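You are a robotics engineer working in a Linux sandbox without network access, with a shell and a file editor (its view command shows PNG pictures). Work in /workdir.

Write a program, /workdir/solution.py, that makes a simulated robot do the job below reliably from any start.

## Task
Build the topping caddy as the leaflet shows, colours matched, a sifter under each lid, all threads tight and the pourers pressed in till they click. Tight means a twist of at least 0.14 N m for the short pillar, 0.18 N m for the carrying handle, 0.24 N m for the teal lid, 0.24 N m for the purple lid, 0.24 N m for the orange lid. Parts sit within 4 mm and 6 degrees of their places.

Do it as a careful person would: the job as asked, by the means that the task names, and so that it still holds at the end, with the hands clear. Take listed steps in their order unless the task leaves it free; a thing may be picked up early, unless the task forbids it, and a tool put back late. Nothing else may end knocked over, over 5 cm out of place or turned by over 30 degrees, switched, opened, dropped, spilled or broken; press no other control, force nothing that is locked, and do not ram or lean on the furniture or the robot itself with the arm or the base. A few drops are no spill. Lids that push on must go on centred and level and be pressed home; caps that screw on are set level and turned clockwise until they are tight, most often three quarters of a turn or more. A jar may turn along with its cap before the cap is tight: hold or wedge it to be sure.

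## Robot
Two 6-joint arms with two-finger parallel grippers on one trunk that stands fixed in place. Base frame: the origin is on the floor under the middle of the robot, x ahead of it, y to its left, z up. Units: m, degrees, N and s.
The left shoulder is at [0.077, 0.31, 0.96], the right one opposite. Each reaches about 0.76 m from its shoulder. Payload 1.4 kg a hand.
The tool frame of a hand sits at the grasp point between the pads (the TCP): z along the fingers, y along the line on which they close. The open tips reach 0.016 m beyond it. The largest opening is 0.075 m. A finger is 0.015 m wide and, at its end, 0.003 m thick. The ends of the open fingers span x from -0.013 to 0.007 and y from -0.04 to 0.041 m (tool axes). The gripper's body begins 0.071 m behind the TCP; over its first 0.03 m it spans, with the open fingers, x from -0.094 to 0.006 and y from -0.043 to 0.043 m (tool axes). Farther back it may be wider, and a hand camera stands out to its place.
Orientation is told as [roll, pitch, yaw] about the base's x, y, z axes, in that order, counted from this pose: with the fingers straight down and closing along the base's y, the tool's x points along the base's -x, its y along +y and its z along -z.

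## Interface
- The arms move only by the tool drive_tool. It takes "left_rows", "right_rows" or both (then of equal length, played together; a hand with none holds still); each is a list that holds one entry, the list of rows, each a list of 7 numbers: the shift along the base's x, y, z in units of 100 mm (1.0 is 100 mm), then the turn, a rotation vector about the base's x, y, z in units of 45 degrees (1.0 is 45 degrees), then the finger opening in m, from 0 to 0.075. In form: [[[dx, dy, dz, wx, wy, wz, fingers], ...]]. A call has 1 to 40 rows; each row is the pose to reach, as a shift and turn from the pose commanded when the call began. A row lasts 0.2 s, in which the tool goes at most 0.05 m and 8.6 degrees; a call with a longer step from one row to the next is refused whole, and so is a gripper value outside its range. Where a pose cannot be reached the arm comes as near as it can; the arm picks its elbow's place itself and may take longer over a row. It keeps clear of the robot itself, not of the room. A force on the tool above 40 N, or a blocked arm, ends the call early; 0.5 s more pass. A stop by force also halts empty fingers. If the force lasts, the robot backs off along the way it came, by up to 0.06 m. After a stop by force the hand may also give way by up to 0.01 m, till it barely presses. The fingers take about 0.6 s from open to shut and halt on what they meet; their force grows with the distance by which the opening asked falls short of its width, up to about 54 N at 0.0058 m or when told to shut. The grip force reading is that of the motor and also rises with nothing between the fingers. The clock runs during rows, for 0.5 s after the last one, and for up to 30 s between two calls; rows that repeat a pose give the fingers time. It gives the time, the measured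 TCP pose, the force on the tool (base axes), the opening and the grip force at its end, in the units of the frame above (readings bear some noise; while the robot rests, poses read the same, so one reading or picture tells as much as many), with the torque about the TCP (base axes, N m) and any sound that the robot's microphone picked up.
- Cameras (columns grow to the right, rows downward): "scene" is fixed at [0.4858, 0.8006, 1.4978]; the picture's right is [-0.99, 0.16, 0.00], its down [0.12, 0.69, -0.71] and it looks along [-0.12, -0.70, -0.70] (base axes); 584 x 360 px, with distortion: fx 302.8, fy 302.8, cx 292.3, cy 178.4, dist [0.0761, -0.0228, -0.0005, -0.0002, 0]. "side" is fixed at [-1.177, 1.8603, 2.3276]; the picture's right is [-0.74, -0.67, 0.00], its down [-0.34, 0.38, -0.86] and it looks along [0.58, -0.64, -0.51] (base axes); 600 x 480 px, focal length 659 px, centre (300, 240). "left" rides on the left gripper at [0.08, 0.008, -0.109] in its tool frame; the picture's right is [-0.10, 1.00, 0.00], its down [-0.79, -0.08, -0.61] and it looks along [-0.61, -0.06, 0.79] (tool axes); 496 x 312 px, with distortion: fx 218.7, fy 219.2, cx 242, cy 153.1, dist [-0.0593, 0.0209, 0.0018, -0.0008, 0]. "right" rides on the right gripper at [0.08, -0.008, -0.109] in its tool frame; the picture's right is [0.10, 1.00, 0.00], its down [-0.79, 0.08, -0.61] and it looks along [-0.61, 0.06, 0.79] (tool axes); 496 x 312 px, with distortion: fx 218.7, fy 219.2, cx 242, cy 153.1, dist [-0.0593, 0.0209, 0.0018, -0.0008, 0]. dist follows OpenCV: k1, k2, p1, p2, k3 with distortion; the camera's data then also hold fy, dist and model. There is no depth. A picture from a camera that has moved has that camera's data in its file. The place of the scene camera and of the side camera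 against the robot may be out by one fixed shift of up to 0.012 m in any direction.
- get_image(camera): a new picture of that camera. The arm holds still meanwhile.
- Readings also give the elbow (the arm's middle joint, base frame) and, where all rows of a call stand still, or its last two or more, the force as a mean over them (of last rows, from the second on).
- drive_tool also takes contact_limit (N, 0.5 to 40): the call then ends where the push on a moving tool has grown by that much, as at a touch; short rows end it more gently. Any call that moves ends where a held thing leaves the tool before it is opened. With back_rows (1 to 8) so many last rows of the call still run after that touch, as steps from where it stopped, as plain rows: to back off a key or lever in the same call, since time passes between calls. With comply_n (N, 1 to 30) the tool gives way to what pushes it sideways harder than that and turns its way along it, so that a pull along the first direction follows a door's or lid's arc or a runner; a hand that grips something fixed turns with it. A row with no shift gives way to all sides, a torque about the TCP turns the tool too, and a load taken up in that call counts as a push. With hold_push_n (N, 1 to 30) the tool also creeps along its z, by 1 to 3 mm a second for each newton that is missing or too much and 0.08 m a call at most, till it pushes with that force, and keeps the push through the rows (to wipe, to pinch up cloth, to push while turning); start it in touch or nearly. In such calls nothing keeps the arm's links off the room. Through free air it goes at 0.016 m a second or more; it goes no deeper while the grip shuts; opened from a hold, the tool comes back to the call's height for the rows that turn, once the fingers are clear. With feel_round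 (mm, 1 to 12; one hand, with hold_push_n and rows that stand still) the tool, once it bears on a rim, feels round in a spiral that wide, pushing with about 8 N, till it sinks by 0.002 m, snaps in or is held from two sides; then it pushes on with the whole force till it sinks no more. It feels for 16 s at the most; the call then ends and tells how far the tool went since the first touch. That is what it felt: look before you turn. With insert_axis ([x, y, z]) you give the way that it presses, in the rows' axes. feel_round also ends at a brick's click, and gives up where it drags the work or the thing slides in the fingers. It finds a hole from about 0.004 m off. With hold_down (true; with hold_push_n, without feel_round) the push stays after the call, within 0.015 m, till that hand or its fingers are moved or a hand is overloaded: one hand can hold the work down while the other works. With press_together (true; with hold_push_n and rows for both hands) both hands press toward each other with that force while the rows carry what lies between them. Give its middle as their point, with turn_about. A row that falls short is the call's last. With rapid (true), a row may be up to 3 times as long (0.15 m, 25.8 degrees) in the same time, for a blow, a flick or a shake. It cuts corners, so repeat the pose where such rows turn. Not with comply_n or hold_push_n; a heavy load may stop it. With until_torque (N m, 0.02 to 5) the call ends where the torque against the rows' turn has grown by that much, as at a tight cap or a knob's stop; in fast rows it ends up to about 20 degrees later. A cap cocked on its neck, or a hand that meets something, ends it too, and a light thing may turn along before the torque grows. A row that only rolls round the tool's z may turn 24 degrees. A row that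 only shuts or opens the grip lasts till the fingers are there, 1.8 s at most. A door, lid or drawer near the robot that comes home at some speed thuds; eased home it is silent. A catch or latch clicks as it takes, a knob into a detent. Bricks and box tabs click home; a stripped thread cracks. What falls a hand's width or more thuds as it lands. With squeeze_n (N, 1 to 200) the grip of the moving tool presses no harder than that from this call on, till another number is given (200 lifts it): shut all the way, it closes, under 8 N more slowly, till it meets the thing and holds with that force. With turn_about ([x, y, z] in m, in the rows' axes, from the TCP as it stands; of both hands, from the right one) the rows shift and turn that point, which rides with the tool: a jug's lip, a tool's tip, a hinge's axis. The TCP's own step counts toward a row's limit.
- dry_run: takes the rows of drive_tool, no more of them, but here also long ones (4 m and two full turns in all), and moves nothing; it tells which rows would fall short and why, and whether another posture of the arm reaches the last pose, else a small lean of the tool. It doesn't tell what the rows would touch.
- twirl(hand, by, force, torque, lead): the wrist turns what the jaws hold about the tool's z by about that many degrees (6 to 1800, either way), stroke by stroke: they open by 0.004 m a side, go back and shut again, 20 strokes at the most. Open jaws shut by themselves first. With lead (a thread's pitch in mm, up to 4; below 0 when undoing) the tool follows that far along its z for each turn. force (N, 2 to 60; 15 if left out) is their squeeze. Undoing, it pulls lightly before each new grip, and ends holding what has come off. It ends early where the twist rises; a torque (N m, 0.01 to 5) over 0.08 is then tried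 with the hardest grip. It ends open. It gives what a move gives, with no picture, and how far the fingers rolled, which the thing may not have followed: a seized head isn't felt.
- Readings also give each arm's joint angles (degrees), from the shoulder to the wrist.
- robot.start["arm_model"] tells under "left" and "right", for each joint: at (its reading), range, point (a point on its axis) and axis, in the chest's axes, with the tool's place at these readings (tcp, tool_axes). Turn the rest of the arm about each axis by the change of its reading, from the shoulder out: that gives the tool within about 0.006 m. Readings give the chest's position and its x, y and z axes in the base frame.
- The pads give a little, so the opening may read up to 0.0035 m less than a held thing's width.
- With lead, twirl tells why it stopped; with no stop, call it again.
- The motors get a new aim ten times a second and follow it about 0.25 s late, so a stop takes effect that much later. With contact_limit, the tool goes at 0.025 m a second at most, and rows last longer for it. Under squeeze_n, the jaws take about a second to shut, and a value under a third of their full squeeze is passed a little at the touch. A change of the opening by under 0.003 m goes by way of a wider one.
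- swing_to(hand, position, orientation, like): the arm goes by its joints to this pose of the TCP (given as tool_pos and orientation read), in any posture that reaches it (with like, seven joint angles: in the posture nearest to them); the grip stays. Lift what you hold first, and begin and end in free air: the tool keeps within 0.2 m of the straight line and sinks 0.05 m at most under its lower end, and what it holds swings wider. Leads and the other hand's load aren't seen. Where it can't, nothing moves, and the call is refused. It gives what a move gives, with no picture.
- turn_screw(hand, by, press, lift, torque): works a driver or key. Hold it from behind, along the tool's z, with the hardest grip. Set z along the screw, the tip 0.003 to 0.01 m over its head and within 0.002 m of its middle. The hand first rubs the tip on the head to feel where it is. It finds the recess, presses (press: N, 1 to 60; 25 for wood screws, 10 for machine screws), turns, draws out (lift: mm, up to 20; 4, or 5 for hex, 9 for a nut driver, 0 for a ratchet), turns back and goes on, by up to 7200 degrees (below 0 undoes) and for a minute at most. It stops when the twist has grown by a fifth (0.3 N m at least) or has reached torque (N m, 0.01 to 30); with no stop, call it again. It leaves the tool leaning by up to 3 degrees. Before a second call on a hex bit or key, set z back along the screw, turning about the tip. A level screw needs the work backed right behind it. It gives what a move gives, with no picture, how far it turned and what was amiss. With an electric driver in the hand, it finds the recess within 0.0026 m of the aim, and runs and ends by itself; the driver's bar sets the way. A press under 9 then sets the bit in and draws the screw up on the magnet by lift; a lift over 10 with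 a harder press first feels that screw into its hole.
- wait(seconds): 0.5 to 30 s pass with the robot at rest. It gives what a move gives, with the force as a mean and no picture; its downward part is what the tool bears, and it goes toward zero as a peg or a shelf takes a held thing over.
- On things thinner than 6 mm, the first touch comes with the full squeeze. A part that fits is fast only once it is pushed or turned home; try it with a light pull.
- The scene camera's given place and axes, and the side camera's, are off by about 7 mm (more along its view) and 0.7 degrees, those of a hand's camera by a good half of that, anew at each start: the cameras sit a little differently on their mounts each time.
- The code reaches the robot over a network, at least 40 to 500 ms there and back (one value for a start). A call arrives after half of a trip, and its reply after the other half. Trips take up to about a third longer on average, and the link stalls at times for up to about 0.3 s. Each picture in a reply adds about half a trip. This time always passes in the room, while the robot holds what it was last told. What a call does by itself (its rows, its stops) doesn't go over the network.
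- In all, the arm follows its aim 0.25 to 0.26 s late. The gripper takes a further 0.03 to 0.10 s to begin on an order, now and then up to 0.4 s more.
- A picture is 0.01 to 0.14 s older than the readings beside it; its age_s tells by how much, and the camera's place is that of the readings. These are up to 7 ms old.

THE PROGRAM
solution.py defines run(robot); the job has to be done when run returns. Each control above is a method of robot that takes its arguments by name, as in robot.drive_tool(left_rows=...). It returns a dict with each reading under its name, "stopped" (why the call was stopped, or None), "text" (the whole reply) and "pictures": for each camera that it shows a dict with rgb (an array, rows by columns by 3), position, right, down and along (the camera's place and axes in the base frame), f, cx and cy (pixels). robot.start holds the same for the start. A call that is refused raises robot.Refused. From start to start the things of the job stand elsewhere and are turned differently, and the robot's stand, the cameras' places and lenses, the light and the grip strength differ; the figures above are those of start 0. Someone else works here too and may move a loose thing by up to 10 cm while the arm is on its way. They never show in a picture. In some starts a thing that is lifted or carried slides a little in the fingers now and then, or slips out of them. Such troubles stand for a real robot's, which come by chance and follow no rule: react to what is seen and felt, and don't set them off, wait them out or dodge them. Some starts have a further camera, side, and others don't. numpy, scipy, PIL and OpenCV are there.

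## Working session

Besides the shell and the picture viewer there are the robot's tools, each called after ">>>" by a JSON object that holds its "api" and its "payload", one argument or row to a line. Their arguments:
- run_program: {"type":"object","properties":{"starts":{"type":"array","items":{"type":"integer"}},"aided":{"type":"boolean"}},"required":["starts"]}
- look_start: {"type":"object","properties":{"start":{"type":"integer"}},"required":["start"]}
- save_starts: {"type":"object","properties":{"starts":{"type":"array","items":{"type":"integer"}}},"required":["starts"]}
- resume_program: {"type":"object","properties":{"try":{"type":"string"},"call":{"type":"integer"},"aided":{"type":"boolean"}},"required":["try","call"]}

Start 0 reads:
time_s: 0.0
left_tool_pos: [0.2723, 0.4479, 1.004]
left_orientation: [0.7, -0.2, 0.0]
left_wrist_force: [0.8, -0.5, -0.8]
left_ft_torque: [0.0, 0.0, -0.01]
left_grip_width: 0.0747
left_gripper_force: 0.1
left_joint angles: [-29.7, 4.9, 0.0, 94.0, 80.6, 90.5, -29.7]
left_elbow: [0.0947, 0.3213, 1.222]
right_tool_pos: [0.2513, -0.4796, 0.9607]
right_orientation: [-0.8, 0.1, -0.3]
right_wrist_force: [0.1, -0.2, 0.3]
right_ft_torque: [0.0, 0.0, -0.03]
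right_grip_width: 0.0749
right_gripper_force: 0.1
right_joint angles: [-37.0, 5.0, 0.0, 103.8, 70.9, 90.7, -36.8]
right_elbow: [0.0928, -0.3278, 1.2235]
chest position: [0.0, 0.0001, 0.9601]
chest axes: [[1.0, 0.0004, 0.0], [-0.0004, 1.0, 0.0], [0.0, 0.0, 1.0]]
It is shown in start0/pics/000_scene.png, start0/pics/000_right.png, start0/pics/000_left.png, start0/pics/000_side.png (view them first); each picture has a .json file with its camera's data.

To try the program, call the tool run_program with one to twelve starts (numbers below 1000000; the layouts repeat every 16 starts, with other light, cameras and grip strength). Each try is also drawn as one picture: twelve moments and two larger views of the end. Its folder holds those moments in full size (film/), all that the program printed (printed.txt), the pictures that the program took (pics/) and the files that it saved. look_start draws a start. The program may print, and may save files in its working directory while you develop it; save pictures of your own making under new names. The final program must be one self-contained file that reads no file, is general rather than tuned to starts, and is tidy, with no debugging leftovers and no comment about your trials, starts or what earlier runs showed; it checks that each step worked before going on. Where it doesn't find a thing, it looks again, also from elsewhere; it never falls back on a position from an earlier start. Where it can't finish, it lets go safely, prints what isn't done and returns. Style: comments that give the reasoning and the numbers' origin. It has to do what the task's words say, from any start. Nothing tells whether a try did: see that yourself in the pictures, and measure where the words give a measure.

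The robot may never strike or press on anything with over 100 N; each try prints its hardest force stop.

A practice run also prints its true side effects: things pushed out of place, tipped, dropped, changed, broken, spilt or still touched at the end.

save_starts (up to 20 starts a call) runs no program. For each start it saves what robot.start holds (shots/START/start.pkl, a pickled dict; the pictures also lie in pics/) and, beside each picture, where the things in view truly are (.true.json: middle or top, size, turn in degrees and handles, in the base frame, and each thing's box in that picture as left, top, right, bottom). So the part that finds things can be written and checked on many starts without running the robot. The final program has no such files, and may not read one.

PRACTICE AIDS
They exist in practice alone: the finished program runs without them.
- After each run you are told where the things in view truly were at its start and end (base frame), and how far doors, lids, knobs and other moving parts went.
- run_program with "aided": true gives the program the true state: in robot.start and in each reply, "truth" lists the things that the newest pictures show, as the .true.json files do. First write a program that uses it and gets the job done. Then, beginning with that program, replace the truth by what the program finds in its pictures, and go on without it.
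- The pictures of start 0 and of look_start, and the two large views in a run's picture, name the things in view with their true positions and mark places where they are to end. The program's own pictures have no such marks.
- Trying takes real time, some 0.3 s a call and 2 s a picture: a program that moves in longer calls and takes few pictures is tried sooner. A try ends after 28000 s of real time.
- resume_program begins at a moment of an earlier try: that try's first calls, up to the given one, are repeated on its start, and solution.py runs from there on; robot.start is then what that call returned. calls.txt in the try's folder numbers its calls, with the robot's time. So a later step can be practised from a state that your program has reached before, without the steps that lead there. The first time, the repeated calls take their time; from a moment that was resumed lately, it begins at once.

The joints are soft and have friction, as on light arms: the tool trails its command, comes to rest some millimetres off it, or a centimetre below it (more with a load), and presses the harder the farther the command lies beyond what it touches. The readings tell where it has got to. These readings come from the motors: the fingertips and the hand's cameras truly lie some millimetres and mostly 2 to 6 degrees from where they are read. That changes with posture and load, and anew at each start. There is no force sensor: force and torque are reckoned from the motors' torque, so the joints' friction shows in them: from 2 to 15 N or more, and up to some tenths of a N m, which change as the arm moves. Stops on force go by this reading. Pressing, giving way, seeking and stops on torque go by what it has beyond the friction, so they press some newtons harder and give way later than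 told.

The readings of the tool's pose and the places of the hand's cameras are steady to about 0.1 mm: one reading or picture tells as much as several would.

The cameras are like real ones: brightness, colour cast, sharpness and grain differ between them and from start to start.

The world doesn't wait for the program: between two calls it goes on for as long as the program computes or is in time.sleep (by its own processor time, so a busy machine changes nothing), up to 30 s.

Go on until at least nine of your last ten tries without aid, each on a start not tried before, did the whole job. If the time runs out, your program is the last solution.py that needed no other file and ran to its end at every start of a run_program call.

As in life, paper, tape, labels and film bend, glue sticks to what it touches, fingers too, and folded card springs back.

```bash
cd /workdir; ls -laR . | head -100; nproc; free -g; python3 -c "import cv2, scipy, numpy; print(cv2.__version__, scipy.__version__, numpy.__version__)"
```

```text
.:
total 16
drwxr-xr-x  4 agent agent 4096 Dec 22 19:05 .
drwxr-xr-x 22 root  root  4096 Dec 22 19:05 ..
drwxr-xr-x  2 agent agent 4096 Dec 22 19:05 pics
drwxr-xr-x  3 agent agent 4096 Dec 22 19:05 start0

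./pics:
total 8
drwxr-xr-x 2 agent agent 4096 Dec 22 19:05 .
drwxr-xr-x 4 agent agent 4096 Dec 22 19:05 ..

./start0:
total 12
drwxr-xr-x 3 agent agent 4096 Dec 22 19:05 .
drwxr-xr-x 4 agent agent 4096 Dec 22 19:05 ..
drwxr-xr-x 2 agent agent 4096 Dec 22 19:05 pics

./start0/pics:
total 1156
drwxr-xr-x 2 agent agent   4096 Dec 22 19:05 .
drwxr-xr-x 3 agent agent   4096 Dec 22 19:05 ..
-rw-r--r-- 1 agent agent    278 Jan  1  1970 000_left.json
-rw-r--r-- 1 agent agent 213310 Jan  1  1970 000_left.png
-rw-r--r-- 1 agent agent    278 Jan  1  1970 000_right.json
-rw-r--r-- 1 agent agent 216504 Jan  1  1970 000_right.png
-rw-r--r-- 1 agent agent    276 Jan  1  1970 000_scene.json
-rw-r--r-- 1 agent agent 311847 Jan  1  1970 000_scene.png
-rw-r--r-- 1 agent agent    197 Jan  1  1970 000_side.json
-rw-r--r-- 1 agent agent 409126 Jan  1  1970 000_side.png
2
               total        used        free      shared  buff/cache   available
Mem:               3           0           3           0           0           3
Swap:              0           0           0
4.12.0 1.16.1 2.3.5
```

View /workdir/start0/pics/000_scene.png

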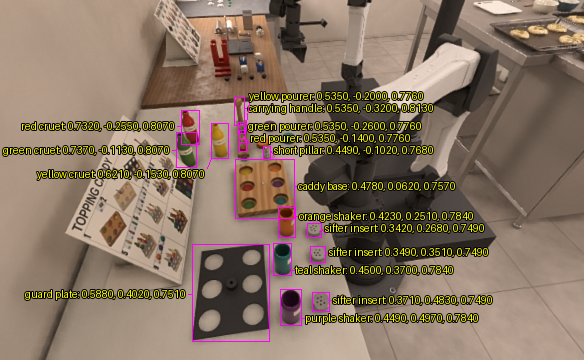

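View /workdir/start0/pics/000_right.png

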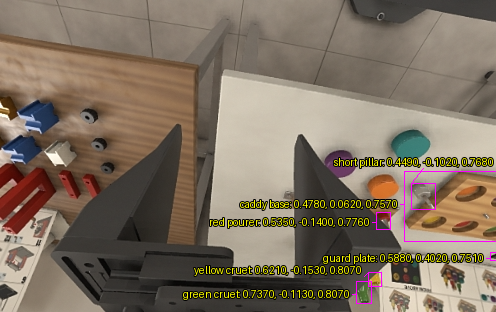

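View /workdir/start0/pics/000_left.png

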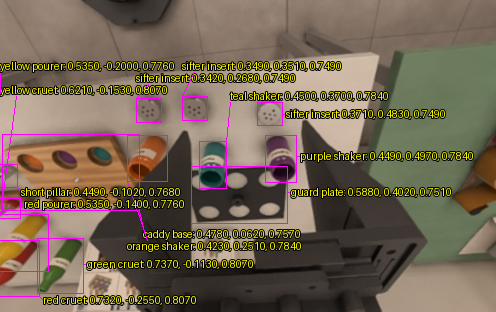

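View /workdir/start0/pics/000_side.png

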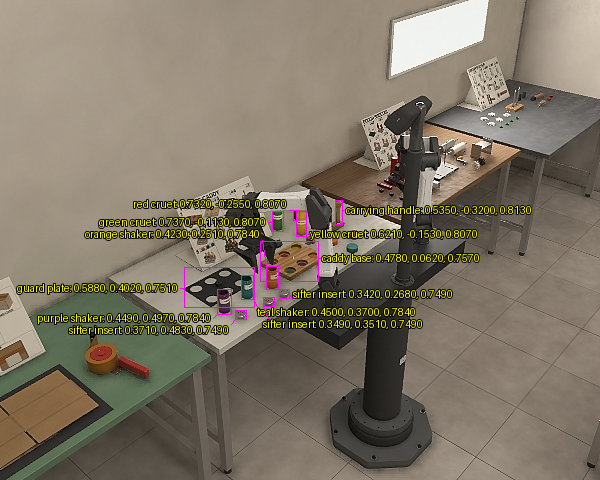

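>>> {"api": "save_starts", "payload": {
  "starts": [0,1,2,3,4,5,6,7,8,9,10,11,12,13,14,15]
}}

```text
shots/0: start.pkl, pics/000_scene.true.json, pics/000_right.true.json, pics/000_left.true.json, pics/000_side.true.json
shots/1: start.pkl, pics/000_scene.true.json, pics/000_right.true.json, pics/000_left.true.json, pics/000_side.true.json
shots/2: start.pkl, pics/000_scene.true.json, pics/000_right.true.json, pics/000_left.true.json, pics/000_side.true.json
shots/3: start.pkl, pics/000_scene.true.json, pics/000_right.true.json, pics/000_left.true.json, pics/000_side.true.json
shots/4: start.pkl, pics/000_scene.true.json, pics/000_right.true.json, pics/000_left.true.json, pics/000_side.true.json
shots/5: start.pkl, pics/000_scene.true.json, pics/000_right.true.json, pics/000_left.true.json, pics/000_side.true.json
shots/6: start.pkl, pics/000_scene.true.json, pics/000_right.true.json, pics/000_left.true.json, pics/000_side.true.json
shots/7: start.pkl, pics/000_scene.true.json, pics/000_right.true.json, pics/000_left.true.json, pics/000_side.true.json
shots/8: start.pkl, pics/000_scene.true.json, pics/000_right.true.json, pics/000_left.true.json, pics/000_side.true.json
shots/9: start.pkl, pics/000_scene.true.json, pics/000_right.true.json, pics/000_left.true.json, pics/000_side.true.json
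shots/10: start.pkl, pics/000_scene.true.json, pics/000_right.true.json, pics/000_left.true.json, pics/000_side.true.json
shots/11: start.pkl, pics/000_scene.true.json, pics/000_right.true.json, pics/000_left.true.json, pics/000_side.true.json
shots/12: start.pkl, pics/000_scene.true.json, pics/000_right.true.json, pics/000_left.true.json, pics/000_side.true.json
shots/13: start.pkl, pics/000_scene.true.json, pics/000_right.true.json, pics/000_left.true.json, pics/000_side.true.json
shots/14: start.pkl, pics/000_scene.true.json, pics/000_right.true.json, pics/000_left.true.json, pics/000_side.true.json
shots/15: start.pkl, pics/000_scene.true.json, pics/000_right.true.json, pics/000_left.true.json, pics/000_side.true.json
```

```bash
cd /workdir; cat start0/pics/*.json; pip list 2>/dev/null | head -80; which gcc g++ cc
```

```text
{"position": [0.1927, 0.4545, 1.1135], "right": [0.0973, 0.9952, 0.0118], "down": [0.7854, -0.0841, 0.6133], "along": [0.6113, -0.0505, -0.7898], "f": 218.7, "cx": 242.0, "cy": 153.1, "fy": 219.2, "dist": [-0.0593, 0.0209, 0.0018, -0.0008, 0], "model": "radial", "age_s": 0.048}{"position": [0.1709, -0.485, 1.0705], "right": [-0.0931, 0.9956, -0.0138], "down": [0.7891, 0.0822, 0.6088], "along": [0.6073, 0.0458, -0.7932], "f": 218.7, "cx": 242.0, "cy": 153.1, "fy": 219.2, "dist": [-0.0593, 0.0209, 0.0018, -0.0008, 0], "model": "radial", "age_s": 0.029}{"position": [0.4858, 0.8006, 1.4978], "right": [-0.9864, 0.1643, 0.0], "down": [0.1154, 0.693, -0.7116], "along": [-0.1169, -0.702, -0.7025], "f": 302.8, "cx": 292.3, "cy": 178.4, "fy": 302.8, "dist": [0.0761, -0.0228, -0.0005, -0.0002, 0], "model": "radial", "age_s": 0.084}{"position": [-1.177, 1.8603, 2.3276], "right": [-0.741, -0.6715, 0.0], "down": [-0.3447, 0.3805, -0.8581], "along": [0.5762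, -0.6359, -0.5134], "f": 659.4, "cx": 300.0, "cy": 240.0, "age_s": 0.08}which: no gcc in (/usr/local/sbin:/usr/local/bin:/usr/sbin:/usr/bin:/sbin:/bin)
which: no g++ in (/usr/local/sbin:/usr/local/bin:/usr/sbin:/usr/bin:/sbin:/bin)
which: no cc in (/usr/local/sbin:/usr/local/bin:/usr/sbin:/usr/bin:/sbin:/bin)
```

```bash
cd /workdir; mkdir -p v; cat > mont.py <<'E'
import sys, cv2, numpy as np
def mont(files, out, cols=2, scale=1.0, crop=None):
    ims=[]
    for f in files:
        im=cv2.imread(f) if isinstance(f,str) else f
        if crop: im=im[crop[1]:crop[3],crop[0]:crop[2]]
        im=cv2.resize(im,None,fx=scale,fy=scale,interpolation=cv2.INTER_CUBIC if scale>1 else cv2.INTER_AREA)
        if isinstance(f,str):
            cv2.putText(im,'/'.join(f.split('/')[-3:])[-28:],(3,12),cv2.FONT_HERSHEY_SIMPLEX,0.4,(0,255,255),1)
        ims.append(im)
    h=max(i.shape[0] for i in ims); w=max(i.shape[1] for i in ims)
    rows=(len(ims)+cols-1)//cols
    M=np.zeros((rows*h,cols*w,3),np.uint8)
    for k,i in enumerate(ims):
        M[k//cols*h:k//cols*h+i.shape[0],k%cols*w:k%cols*w+i.shape[1]]=i
    cv2.imwrite(out,M)
if __name__=='__main__':
    import argparse
    a=argparse.ArgumentParser(); a.add_argument('files',nargs='+'); a.add_argument('-o',default='v/m.png'); a.add_argument('-c',type=int,default=2); a.add_argument('-s',type=float,default=1); a.add_argument('--crop',type=int,nargs=4)
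    a=a.parse_args(); mont(a.files,a.o,a.c,a.s,a.crop)
E
python3 mont.py shots/{0,1,2,3,4,5,6,7,8}/pics/000_scene.png -c 3 -o v/a.png; python3 mont.py shots/0/pics/000_scene.png -c 1 -s 4 --crop 50 80 370 350 -o v/b.png
```

```text
(no output)
```

View /workdir/v/a.png

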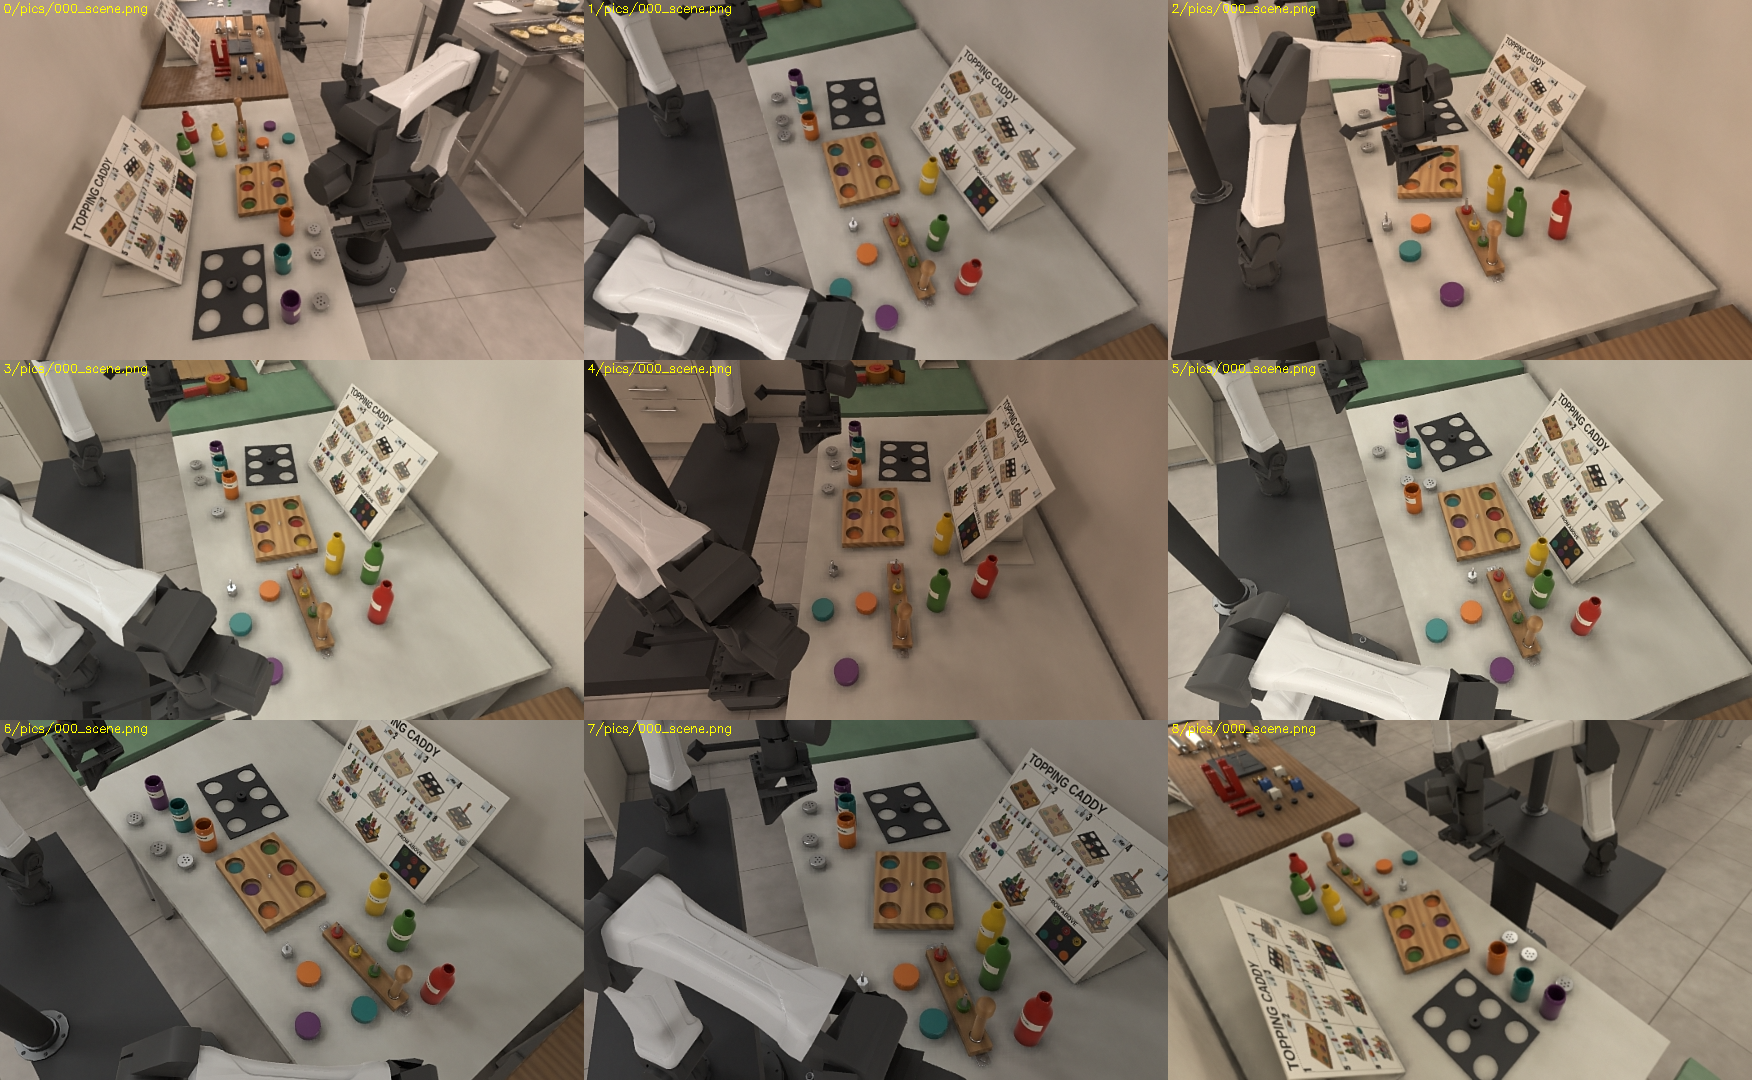

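View /workdir/v/b.png

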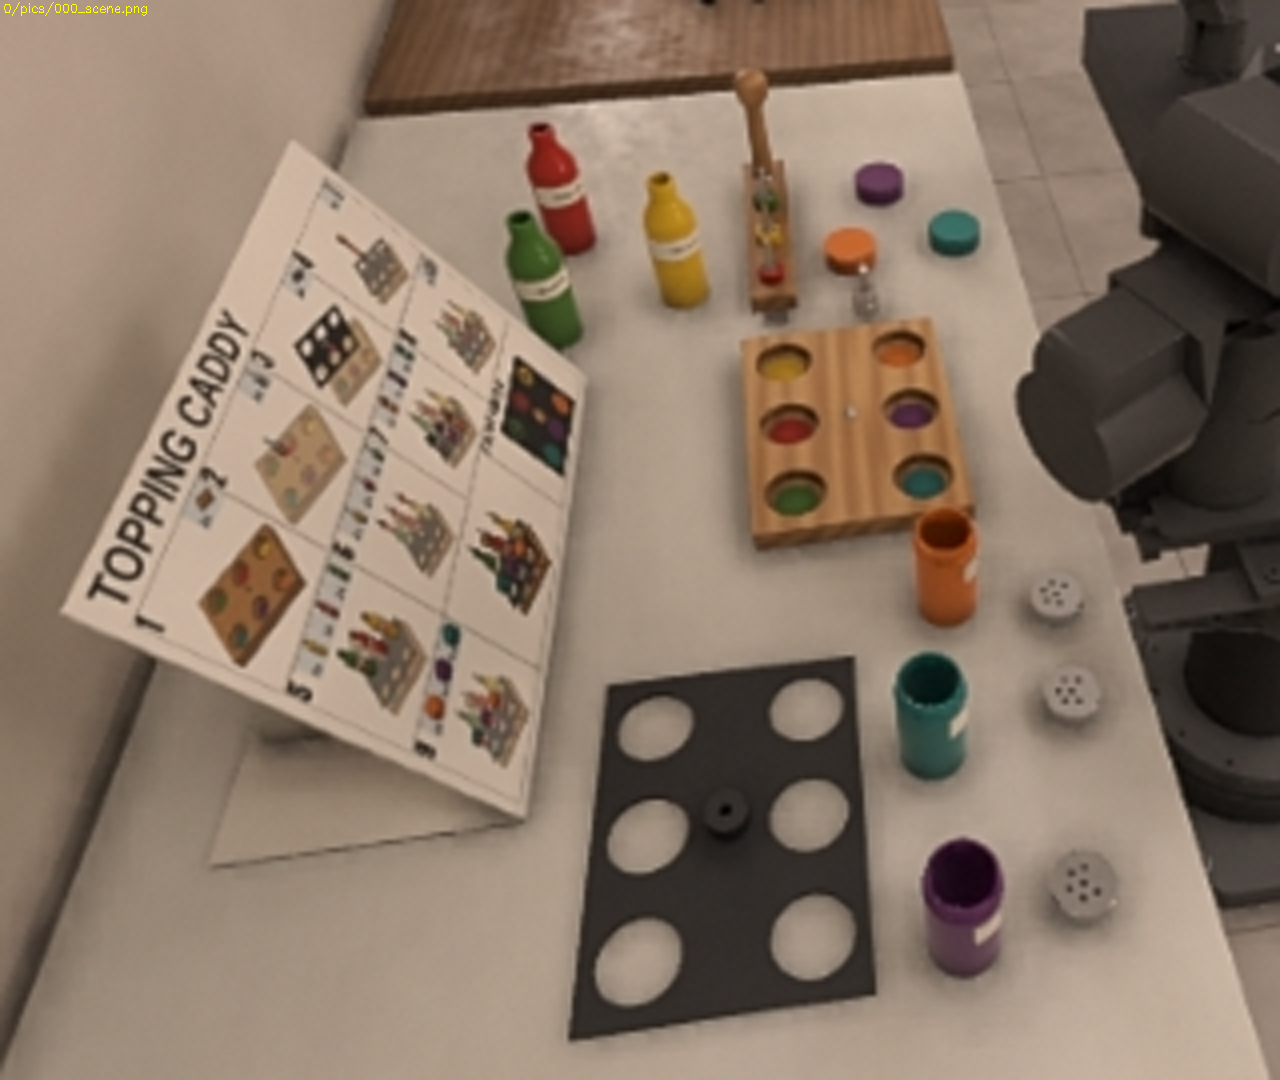

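```bash
cd /workdir; cat > tr.py <<'E'
import json,glob,pickle,numpy as np,collections
D=collections.defaultdict(list)
for s in range(16):
    seen={}
    for f in glob.glob(f'shots/{s}/pics/*.true.json'):
        j=json.load(open(f))
        for k in j:
            if k not in('time_s','things'): print(k,j[k])
        for t in j['things']:
            seen[(t['name'],tuple(t['centre']))]=t
    for (n,c),t in seen.items(): D[n].append((s,t))
for n,l in D.items():
    print(n,l[0][1]['size'],{k:v for k,v in l[0][1].items() if k not in('name','centre','size','box')})
    print('   ',' '.join(f"{s}:({t['centre'][0]:.3f},{t['centre'][1]:.3f},{t['centre'][2]:.3f},{t['yaw']:.0f})" for s,t in l))
for s in range(16):
    st=pickle.load(open(f'shots/{s}/start.pkl','rb'))
    p=st['pictures']['scene']
    print(s,st['left_tool_pos'],st['right_tool_pos'],p['position'],p['along'],p['f'],list(st['pictures']), st['pictures']['left']['f'],st['pictures']['left']['rgb'].shape)
E
python3 tr.py
```

```text
caddy base [0.232, 0.176, 0.034] {'yaw': -89.0, 'tilt': 0, 'foot_top_z': [0.74, 0.774]}
    0:(0.478,0.062,0.757,-89) 1:(0.513,0.073,0.757,-94) 2:(0.498,0.074,0.757,-106) 3:(0.544,0.056,0.757,-96) 4:(0.478,0.076,0.757,-89) 5:(0.552,0.108,0.757,-94) 6:(0.509,0.080,0.757,-94) 7:(0.544,0.068,0.757,-107) 8:(0.494,0.070,0.757,-110) 9:(0.543,0.012,0.757,-87) 10:(0.534,0.025,0.757,-102) 11:(0.506,0.072,0.757,-99) 12:(0.476,0.074,0.757,-79) 13:(0.522,0.073,0.757,-84) 14:(0.484,0.078,0.757,-80) 15:(0.520,0.058,0.757,-84)
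guard plate [0.232, 0.176, 0.022] {'yaw': -92.0, 'tilt': 0, 'foot_top_z': [0.74, 0.762]}
    0:(0.588,0.402,0.751,-92) 1:(0.595,0.353,0.751,-102) 2:(0.595,0.382,0.751,-89) 3:(0.605,0.382,0.751,-102) 4:(0.604,0.366,0.751,-95) 5:(0.593,0.453,0.751,-83) 6:(0.615,0.353,0.751,-100) 7:(0.624,0.365,0.751,-88) 8:(0.578,0.355,0.751,-87) 9:(0.625,0.279,0.751,-85) 10:(0.620,0.331,0.751,-71) 11:(0.586,0.386,0.751,-81) 12:(0.575,0.355,0.751,-88) 13:(0.575,0.357,0.751,-89) 14:(0.570,0.345,0.751,-90) 15:(0.592,0.387,0.751,-95)
green cruet [0.047, 0.047, 0.135] {'yaw': -141.0, 'tilt': 0, 'foot_top_z': [0.74, 0.875]}
    0:(0.737,-0.113,0.807,-141) 1:(0.616,-0.225,0.807,-117) 2:(0.635,-0.225,0.807,-134) 3:(0.719,-0.193,0.807,-79) 4:(0.628,-0.234,0.807,-107) 5:(0.610,-0.173,0.807,-95) 6:(0.634,-0.236,0.807,-87) 7:(0.617,-0.211,0.807,-108) 8:(0.684,-0.219,0.807,-134) 9:(0.608,-0.256,0.807,-98) 10:(0.630,-0.276,0.807,-123) 11:(0.632,-0.233,0.807,-100) 12:(0.639,-0.204,0.807,-124) 13:(0.690,-0.212,0.807,-95) 14:(0.700,-0.227,0.807,-130) 15:(0.752,-0.076,0.807,-111)
red cruet [0.047, 0.047, 0.135] {'yaw': -139.0, 'tilt': 0, 'foot_top_z': [0.74, 0.875]}
    0:(0.732,-0.255,0.807,-139) 1:(0.632,-0.351,0.807,-82) 2:(0.733,-0.268,0.807,-112) 3:(0.686,-0.305,0.807,-125) 4:(0.746,-0.199,0.807,-98) 5:(0.675,-0.268,0.807,-104) 6:(0.604,-0.367,0.807,-145) 7:(0.632,-0.334,0.807,-95) 8:(0.649,-0.297,0.807,-107) 9:(0.605,-0.368,0.807,-107) 10:(0.725,-0.362,0.807,-109) 11:(0.756,-0.210,0.807,-140) 12:(0.707,-0.306,0.807,-125) 13:(0.679,-0.318,0.807,-129) 14:(0.619,-0.297,0.807,-117) 15:(0.628,-0.320,0.807,-118)
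yellow cruet [0.047, 0.047, 0.135] {'yaw': -144.0, 'tilt': 0, 'foot_top_z': [0.74, 0.875]}
    0:(0.621,-0.153,0.807,-144) 1:(0.673,-0.060,0.807,-86) 2:(0.622,-0.125,0.807,-127) 3:(0.641,-0.134,0.807,-110) 4:(0.670,-0.054,0.807,-109) 5:(0.637,-0.089,0.807,-102) 6:(0.660,-0.137,0.807,-86) 7:(0.647,-0.129,0.807,-108) 8:(0.645,-0.127,0.807,-106) 9:(0.665,-0.170,0.807,-136) 10:(0.657,-0.159,0.807,-108) 11:(0.674,-0.041,0.807,-120) 12:(0.684,-0.114,0.807,-142) 13:(0.668,-0.072,0.807,-85) 14:(0.644,-0.091,0.807,-102) 15:(0.615,-0.148,0.807,-113)
teal shaker [0.047, 0.047, 0.088] {'yaw': -65.0, 'tilt': 0, 'foot_top_z': [0.74, 0.828]}
    0:(0.450,0.370,0.784,-65) 1:(0.430,0.373,0.784,-73) 2:(0.454,0.342,0.784,-66) 3:(0.427,0.346,0.784,-64) 4:(0.443,0.371,0.784,-62) 5:(0.446,0.388,0.784,-85) 6:(0.438,0.367,0.784,-47) 7:(0.458,0.353,0.784,-95) 8:(0.446,0.375,0.784,-90) 9:(0.480,0.309,0.784,-88) 10:(0.433,0.305,0.784,-67) 11:(0.431,0.337,0.784,-76) 12:(0.440,0.376,0.784,-77) 13:(0.436,0.371,0.784,-82) 14:(0.439,0.338,0.784,-98) 15:(0.432,0.341,0.784,-64)
sifter insert [0.042, 0.042, 0.018] {'yaw': -85.0, 'tilt': 0, 'foot_top_z': [0.74, 0.758]}
    0:(0.342,0.268,0.749,-85) 0:(0.349,0.351,0.749,-70) 0:(0.371,0.483,0.749,-46) 1:(0.336,0.276,0.749,-91) 1:(0.345,0.343,0.749,-82) 1:(0.354,0.454,0.749,-67) 2:(0.347,0.252,0.749,-101) 2:(0.346,0.350,0.749,-58) 2:(0.373,0.464,0.749,-47) 3:(0.381,0.177,0.749,-104) 3:(0.353,0.350,0.749,-70) 3:(0.352,0.443,0.749,-52) 4:(0.341,0.209,0.749,-100) 4:(0.359,0.339,0.749,-62) 4:(0.343,0.420,0.749,-61) 5:(0.465,0.282,0.749,-90) 5:(0.404,0.317,0.749,-91) 5:(0.351,0.468,0.749,-32) 6:(0.376,0.258,0.749,-102) 6:(0.344,0.335,0.749,-65) 6:(0.345,0.464,0.749,-60) 7:(0.349,0.220,0.749,-73) 7:(0.345,0.304,0.749,-67) 7:(0.370,0.443,0.749,-28) 8:(0.345,0.254,0.749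,-99) 8:(0.349,0.324,0.749,-47) 8:(0.353,0.436,0.749,-33) 9:(0.336,0.092,0.749,-85) 9:(0.345,0.192,0.749,-54) 9:(0.375,0.352,0.749,-57) 10:(0.349,0.191,0.749,-96) 10:(0.358,0.266,0.749,-97) 10:(0.364,0.419,0.749,-52) 11:(0.329,0.248,0.749,-87) 11:(0.349,0.332,0.749,-56) 11:(0.354,0.434,0.749,-46) 12:(0.345,0.263,0.749,-101) 12:(0.361,0.357,0.749,-81) 12:(0.353,0.430,0.749,-50) 13:(0.339,0.211,0.749,-92) 13:(0.336,0.356,0.749,-71) 13:(0.366,0.468,0.749,-44) 14:(0.336,0.253,0.749,-86) 14:(0.354,0.356,0.749,-74) 14:(0.347,0.438,0.749,-48) 15:(0.351,0.170,0.749,-102) 15:(0.349,0.325,0.749,-82) 15:(0.350,0.482,0.749,-37)
purple shaker [0.047, 0.047, 0.088] {'yaw': -83.0, 'tilt': 0, 'foot_top_z': [0.74, 0.828]}
    0:(0.449,0.497,0.784,-83) 1:(0.428,0.464,0.784,-95) 2:(0.455,0.497,0.784,-71) 3:(0.431,0.430,0.784,-56) 4:(0.431,0.472,0.784,-62) 5:(0.440,0.507,0.784,-57) 6:(0.430,0.476,0.784,-67) 7:(0.463,0.426,0.784,-75) 8:(0.430,0.450,0.784,-70) 9:(0.461,0.379,0.784,-85) 10:(0.452,0.439,0.784,-95) 11:(0.431,0.461,0.784,-74) 12:(0.429,0.454,0.784,-72) 13:(0.444,0.486,0.784,-83) 14:(0.430,0.446,0.784,-70) 15:(0.443,0.437,0.784,-58)
orange shaker [0.047, 0.047, 0.088] {'yaw': -62.0, 'tilt': 0, 'foot_top_z': [0.74, 0.828]}
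    0:(0.423,0.251,0.784,-62) 1:(0.418,0.255,0.784,-80) 2:(0.423,0.265,0.784,-69) 3:(0.440,0.252,0.784,-34) 4:(0.428,0.249,0.784,-69) 5:(0.397,0.214,0.784,-86) 6:(0.452,0.271,0.784,-61) 7:(0.438,0.278,0.784,-52) 8:(0.435,0.286,0.784,-73) 9:(0.438,0.225,0.784,-58) 10:(0.420,0.200,0.784,-82) 11:(0.430,0.260,0.784,-64) 12:(0.432,0.260,0.784,-63) 13:(0.427,0.298,0.784,-69) 14:(0.430,0.260,0.784,-64) 15:(0.432,0.261,0.784,-56)
short pillar [0.026, 0.023, 0.057] {'yaw': -113.0, 'tilt': 0, 'foot_top_z': [0.74, 0.797]}
    0:(0.449,-0.102,0.768,-113) 1:(0.432,-0.108,0.768,-56) 2:(0.331,-0.119,0.768,-54) 3:(0.363,-0.129,0.768,-117) 4:(0.371,-0.129,0.768,-57) 5:(0.475,-0.064,0.768,-82) 6:(0.421,-0.101,0.768,-58) 7:(0.366,-0.156,0.768,-59) 8:(0.436,-0.101,0.768,-96) 9:(0.410,-0.104,0.768,-72) 10:(0.363,-0.127,0.768,-76) 11:(0.412,-0.100,0.768,-78) 12:(0.351,-0.155,0.768,-70) 13:(0.363,-0.129,0.768,-54) 14:(0.334,-0.128,0.768,-65) 15:(0.357,-0.161,0.768,-81)
carrying handle [0.032, 0.032, 0.134] {'yaw': -90.0, 'tilt': 0, 'foot_top_z': [0.746, 0.88]}
    0:(0.535,-0.320,0.813,-90) 1:(0.535,-0.320,0.813,-90) 2:(0.535,-0.320,0.813,-90) 3:(0.535,-0.320,0.813,-90) 4:(0.535,-0.320,0.813,-90) 5:(0.535,-0.270,0.813,-90) 6:(0.535,-0.320,0.813,-90) 7:(0.535,-0.320,0.813,-90) 8:(0.535,-0.320,0.813,-90) 9:(0.535,-0.370,0.813,-90) 10:(0.535,-0.370,0.813,-90) 11:(0.535,-0.320,0.813,-90) 12:(0.535,-0.320,0.813,-90) 13:(0.535,-0.320,0.813,-90) 14:(0.535,-0.320,0.813,-90) 15:(0.535,-0.320,0.813,-90)
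green pourer [0.026, 0.026, 0.06] {'yaw': -90.0, 'tilt': 0, 'foot_top_z': [0.746, 0.806]}
    0:(0.535,-0.260,0.776,-90) 1:(0.535,-0.260,0.776,-90) 2:(0.535,-0.260,0.776,-90) 3:(0.535,-0.260,0.776,-90) 4:(0.535,-0.260,0.776,-90) 5:(0.535,-0.210,0.776,-90) 6:(0.535,-0.260,0.776,-90) 7:(0.535,-0.260,0.776,-90) 8:(0.535,-0.260,0.776,-90) 9:(0.535,-0.310,0.776,-90) 10:(0.535,-0.310,0.776,-90) 11:(0.535,-0.260,0.776,-90) 12:(0.535,-0.260,0.776,-90) 13:(0.535,-0.260,0.776,-90) 14:(0.535,-0.260,0.776,-90) 15:(0.535,-0.260,0.776,-90)
red pourer [0.026, 0.026, 0.06] {'yaw': -90.0, 'tilt': 0, 'foot_top_z': [0.746, 0.806]}
    0:(0.535,-0.140,0.776,-90) 1:(0.535,-0.140,0.776,-90) 2:(0.535,-0.140,0.776,-90) 3:(0.535,-0.140,0.776,-90) 4:(0.535,-0.140,0.776,-90) 5:(0.535,-0.090,0.776,-90) 6:(0.535,-0.140,0.776,-90) 7:(0.535,-0.140,0.776,-90) 8:(0.535,-0.140,0.776,-90) 9:(0.535,-0.190,0.776,-90) 10:(0.535,-0.190,0.776,-90) 11:(0.535,-0.140,0.776,-90) 12:(0.535,-0.140,0.776,-90) 13:(0.535,-0.140,0.776,-90) 14:(0.535,-0.140,0.776,-90) 15:(0.535,-0.140,0.776,-90)
yellow pourer [0.026, 0.026, 0.06] {'yaw': -90.0, 'tilt': 0, 'foot_top_z': [0.746, 0.806]}
    0:(0.535,-0.200,0.776,-90) 1:(0.535,-0.200,0.776,-90) 2:(0.535,-0.200,0.776,-90) 3:(0.535,-0.200,0.776,-90) 4:(0.535,-0.200,0.776,-90) 5:(0.535,-0.150,0.776,-90) 6:(0.535,-0.200,0.776,-90) 7:(0.535,-0.200,0.776,-90) 8:(0.535,-0.200,0.776,-90) 9:(0.535,-0.250,0.776,-90) 10:(0.535,-0.250,0.776,-90) 11:(0.535,-0.200,0.776,-90) 12:(0.535,-0.200,0.776,-90) 13:(0.535,-0.200,0.776,-90) 14:(0.535,-0.200,0.776,-90) 15:(0.535,-0.200,0.776,-90)
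0 [0.2723, 0.4479, 1.004] [0.2513, -0.4796, 0.9607] [0.4858 0.8006 1.4978] [-0.1169 -0.702  -0.7025] 302.8 ['scene', 'right', 'left', 'side'] 218.7 (312, 496, 3)
1 [0.2686, 0.4517, 0.9607] [0.2546, -0.473, 0.9837] [ 0.3076 -0.5842  1.6487] [ 0.2049  0.5441 -0.8136] 377.4 ['scene', 'right', 'left', 'side'] 218.7 (312, 496, 3)
2 [0.2702, 0.4499, 1.0201] [0.3533, -0.176, 0.9617] [ 0.2108 -1.0051  1.5852] [ 0.2572  0.7563 -0.6016] 480.2 ['scene', 'right', 'left', 'side'] 218.7 (312, 496, 3)
3 [0.274, 0.4479, 0.9607] [0.2491, -0.4782, 0.9614] [ 0.3431 -0.7121  1.5418] [ 0.2003  0.6613 -0.7229] 372.8 ['scene', 'right', 'left', 'side'] 218.7 (312, 496, 3)
4 [0.3099, 0.1239, 0.9888] [0.2543, -0.4715, 0.9614] [ 0.4622 -0.7206  1.5215] [ 0.026   0.6759 -0.7366] 358.7 ['scene', 'right', 'left', 'side'] 218.7 (312, 496, 3)
5 [0.2623, 0.4646, 0.9607] [0.2613, -0.4626, 0.9606] [ 0.2666 -0.5468  1.6746] [ 0.186   0.5472 -0.816 ] 412.5 ['scene', 'right', 'left', 'side'] 218.7 (312, 496, 3)
6 [0.2734, 0.4431, 0.959] [0.2463, -0.4797, 0.9618] [ 0.1486 -0.4622  1.7075] [ 0.3394  0.4162 -0.8436] 463.3 ['scene', 'right', 'left', 'side'] 218.7 (312, 496, 3)
7 [0.2511, 0.1062, 1.0253] [0.2463, -0.4809, 0.9613] [ 0.2646 -0.6592  1.584 ] [ 0.1843  0.6461 -0.7407] 480.2 ['scene', 'right', 'left', 'side'] 218.7 (312, 496, 3)
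8 [0.3164, 0.1086, 0.9624] [0.2519, -0.4762, 1.0275] [0.8513 0.5716 1.5484] [-0.4607 -0.4975 -0.735 ] 360.3 ['scene', 'right', 'left', 'side'] 218.7 (312, 496, 3)
9 [0.2891, 0.4207, 0.9607] [0.3525, -0.2338, 0.9617] [0.2703 0.4796 1.6558] [ 0.2807 -0.5171 -0.8086] 358.3 ['scene', 'right', 'left', 'side'] 218.7 (312, 496, 3)
10 [0.2646, 0.0646, 0.9625] [0.3631, -0.2261, 0.9611] [ 0.7666 -0.5198  1.6353] [-0.3368  0.4126 -0.8464] 317.0 ['scene', 'right', 'left', 'side'] 218.7 (312, 496, 3)
11 [0.3027, 0.1388, 0.9616] [0.2539, -0.4731, 0.9948] [0.605  0.8093 1.4557] [-0.2335 -0.7113 -0.663 ] 323.1 ['scene', 'right', 'left', 'side'] 218.7 (312, 496, 3)
12 [0.3048, 0.1363, 1.0136] [0.2501, -0.4752, 0.9606] [0.4853 0.7294 1.5233] [-0.1296 -0.6689 -0.7319] 305.5 ['scene', 'right', 'left', 'side'] 218.7 (312, 496, 3)
13 [0.314, 0.1139, 0.9864] [0.2533, -0.4743, 0.9907] [ 0.6939 -0.7065  1.478 ] [-0.3125  0.6475 -0.6951] 424.0 ['scene', 'right', 'left', 'side'] 218.7 (312, 496, 3)
14 [0.2698, 0.4505, 0.9611] [0.341, -0.1998, 0.9619] [ 0.8368 -0.5626  1.4691] [-0.4413  0.5929 -0.6736] 372.7 ['scene', 'right', 'left', 'side'] 218.7 (312, 496, 3)
15 [0.25, 0.1066, 1.0193] [0.2428, -0.4787, 1.0236] [0.0869 0.7859 1.4055] [ 0.4157 -0.6723 -0.6126] 327.6 ['scene', 'right', 'left', 'side'] 218.7 (312, 496, 3)
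```

```bash
cd /workdir; python3 mont.py shots/7/pics/000_scene.png -c 1 -s 5 --crop 360 20 584 290 -o v/b.png; python3 mont.py shots/{0,1,2,4,7,9}/pics/000_right.png shots/{0,4,7}/pics/000_left.png -c 3 -o v/a.png
```

```text
(no output)
```

View /workdir/v/b.png

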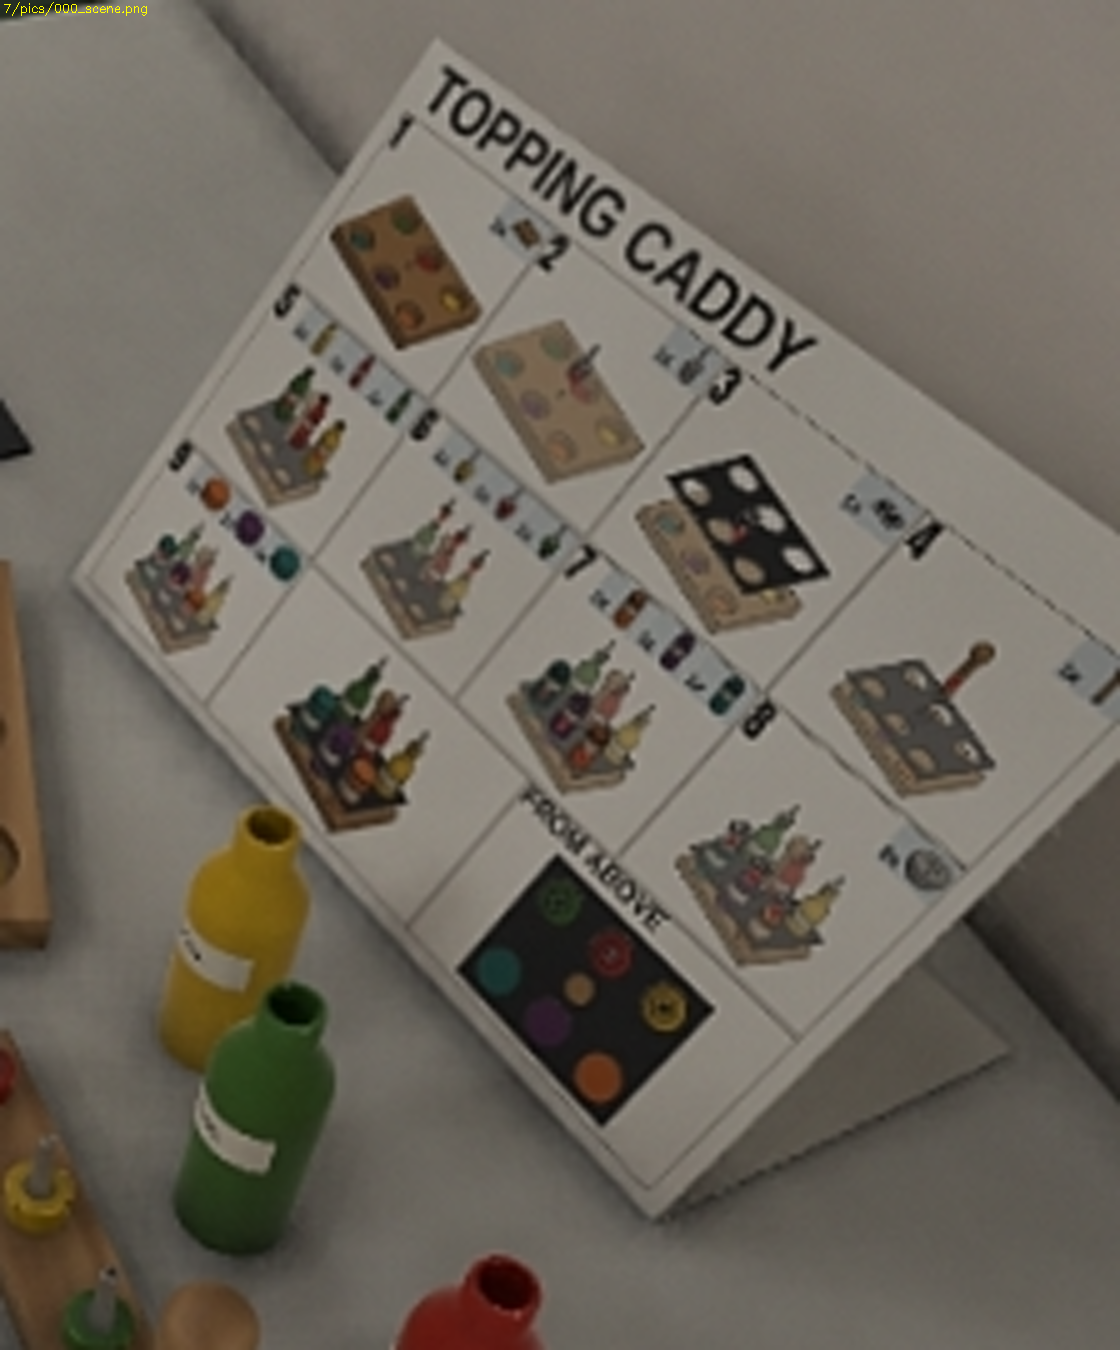

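View /workdir/v/a.png

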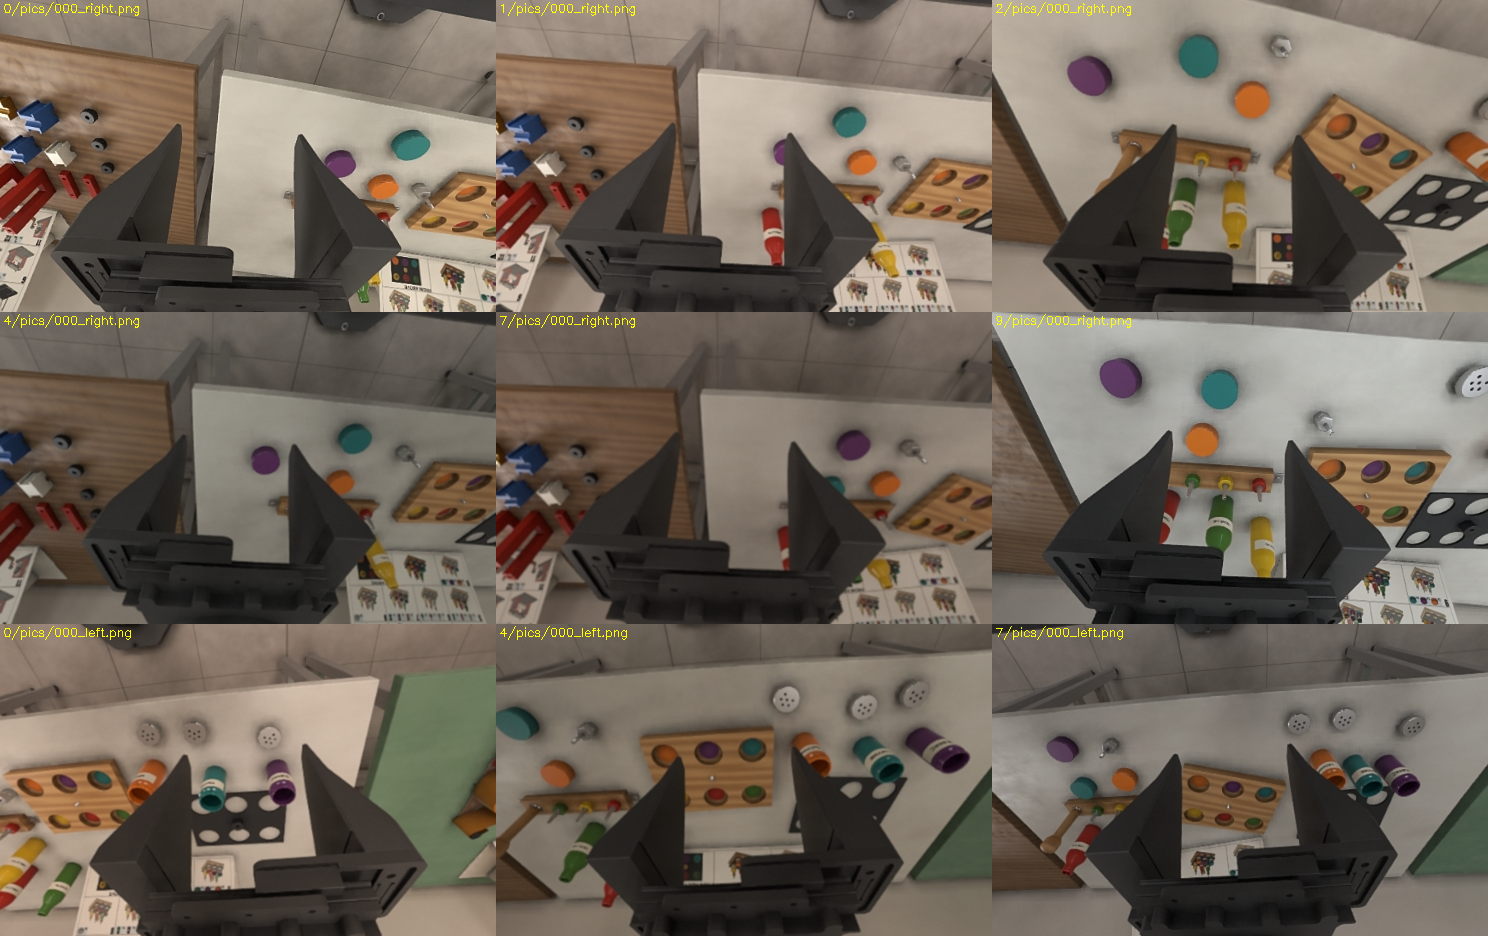

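```bash
cd /workdir; mkdir -p dev; cat > dev/lib0.py <<'E'
import numpy as np, cv2, pickle, time, os
from scipy.spatial.transform import Rotation as Rot
R0=np.diag([-1.,1.,-1.])
def rpy2R(o): return Rot.from_euler('xyz',o,degrees=True).as_matrix()@R0
def R2rpy(R): return Rot.from_matrix(R@R0).as_euler('xyz',degrees=True)
def rv(R): return Rot.from_matrix(R).as_rotvec()
def Rv(v): return Rot.from_rotvec(v).as_matrix()
class Bot:
    def __init__(s,robot):
        s.r=robot; s.st=robot.start; s.log=[]; s.grip={h:s.st[h+'_grip_width'] for h in('left','right')}
        s.grip={h:min(0.075,max(0,g)) for h,g in s.grip.items()}
    def call(s,name,**k):
        r=getattr(s.r,name)(**k)
        s.log.append((name,k,r))
        if name!='dry_run' and 'left_tool_pos' in r: s.st=r
        return r
    def pos(s,h): return np.array(s.st[h+'_tool_pos'])
    def R(s,h): return rpy2R(s.st[h+'_orientation'])
    def rel(s,h,d=(0,0,0),w=(0,0,0),grip=None,step=0.04,astep=8,hold=0,**k):
        d=np.array(d,float); w=np.array(w,float)
        if grip is not None: s.grip[h]=grip
        n=int(max(1,np.ceil(np.linalg.norm(d)/step),np.ceil(np.linalg.norm(w)/astep)))
        rows=[[*(d*i/n*10),*(w*i/n/45),s.grip[h]] for i in range(1,n+1)]
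        rows+=[rows[-1]]*hold
        return s.call('drive_tool',**{h+'_rows':[[list(map(float,r)) for r in rows]]},**k)
    def go(s,h,p,o=None,**k):
        R=s.R(h) if o is None else (rpy2R(o) if np.ndim(o)==1 else o)
        return s.rel(h,np.array(p)-s.pos(h),np.degrees(rv(R@s.R(h).T)),**k)
    def pic(s,c):
        r=s.call('get_image',camera=c); return r['pictures'][c]
    def show(s,h,tag=''):
        t=s.st
        print(tag,'t=%.1f'%t['time_s'],h,t[h+'_tool_pos'],t[h+'_orientation'],'F',t[h+'_wrist_force'],'T',t[h+'_ft_torque'],'w',t[h+'_grip_width'],t[h+'_gripper_force'],'q',t[h+'_joint angles'],t['stopped'])
    def save(s,n='log.pkl'): pickle.dump((s.r.start,s.log),open(n,'wb'))
E
cat > solution.py <<'E'
import sys; sys.path.insert(0,'/workdir/dev')
from lib0 import *
def run(robot):
    print(os.getcwd(), [a for a in dir(robot) if not a.startswith('_')])
    print(robot.start.get('truth'))
    b=Bot(robot)
    h='left'
    r=b.go(h,[0.45,0.3,1.0],[0,0,0]); print(r['text']); print(r.keys(), r['pictures'].keys())
    r=b.go(h,[0.6,0.2,1.0],[0,-50,0]); b.show(h)
    r=b.call('get_image',camera=h); print(r['text']); print(r.keys()); print(r.get('truth'))
    b.pic('scene')
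    r=b.call('dry_run',left_rows=[[[3,0,0,0,0,0,0.07]]]); print(r)
    b.save()
E
```

```text
(no output)
```

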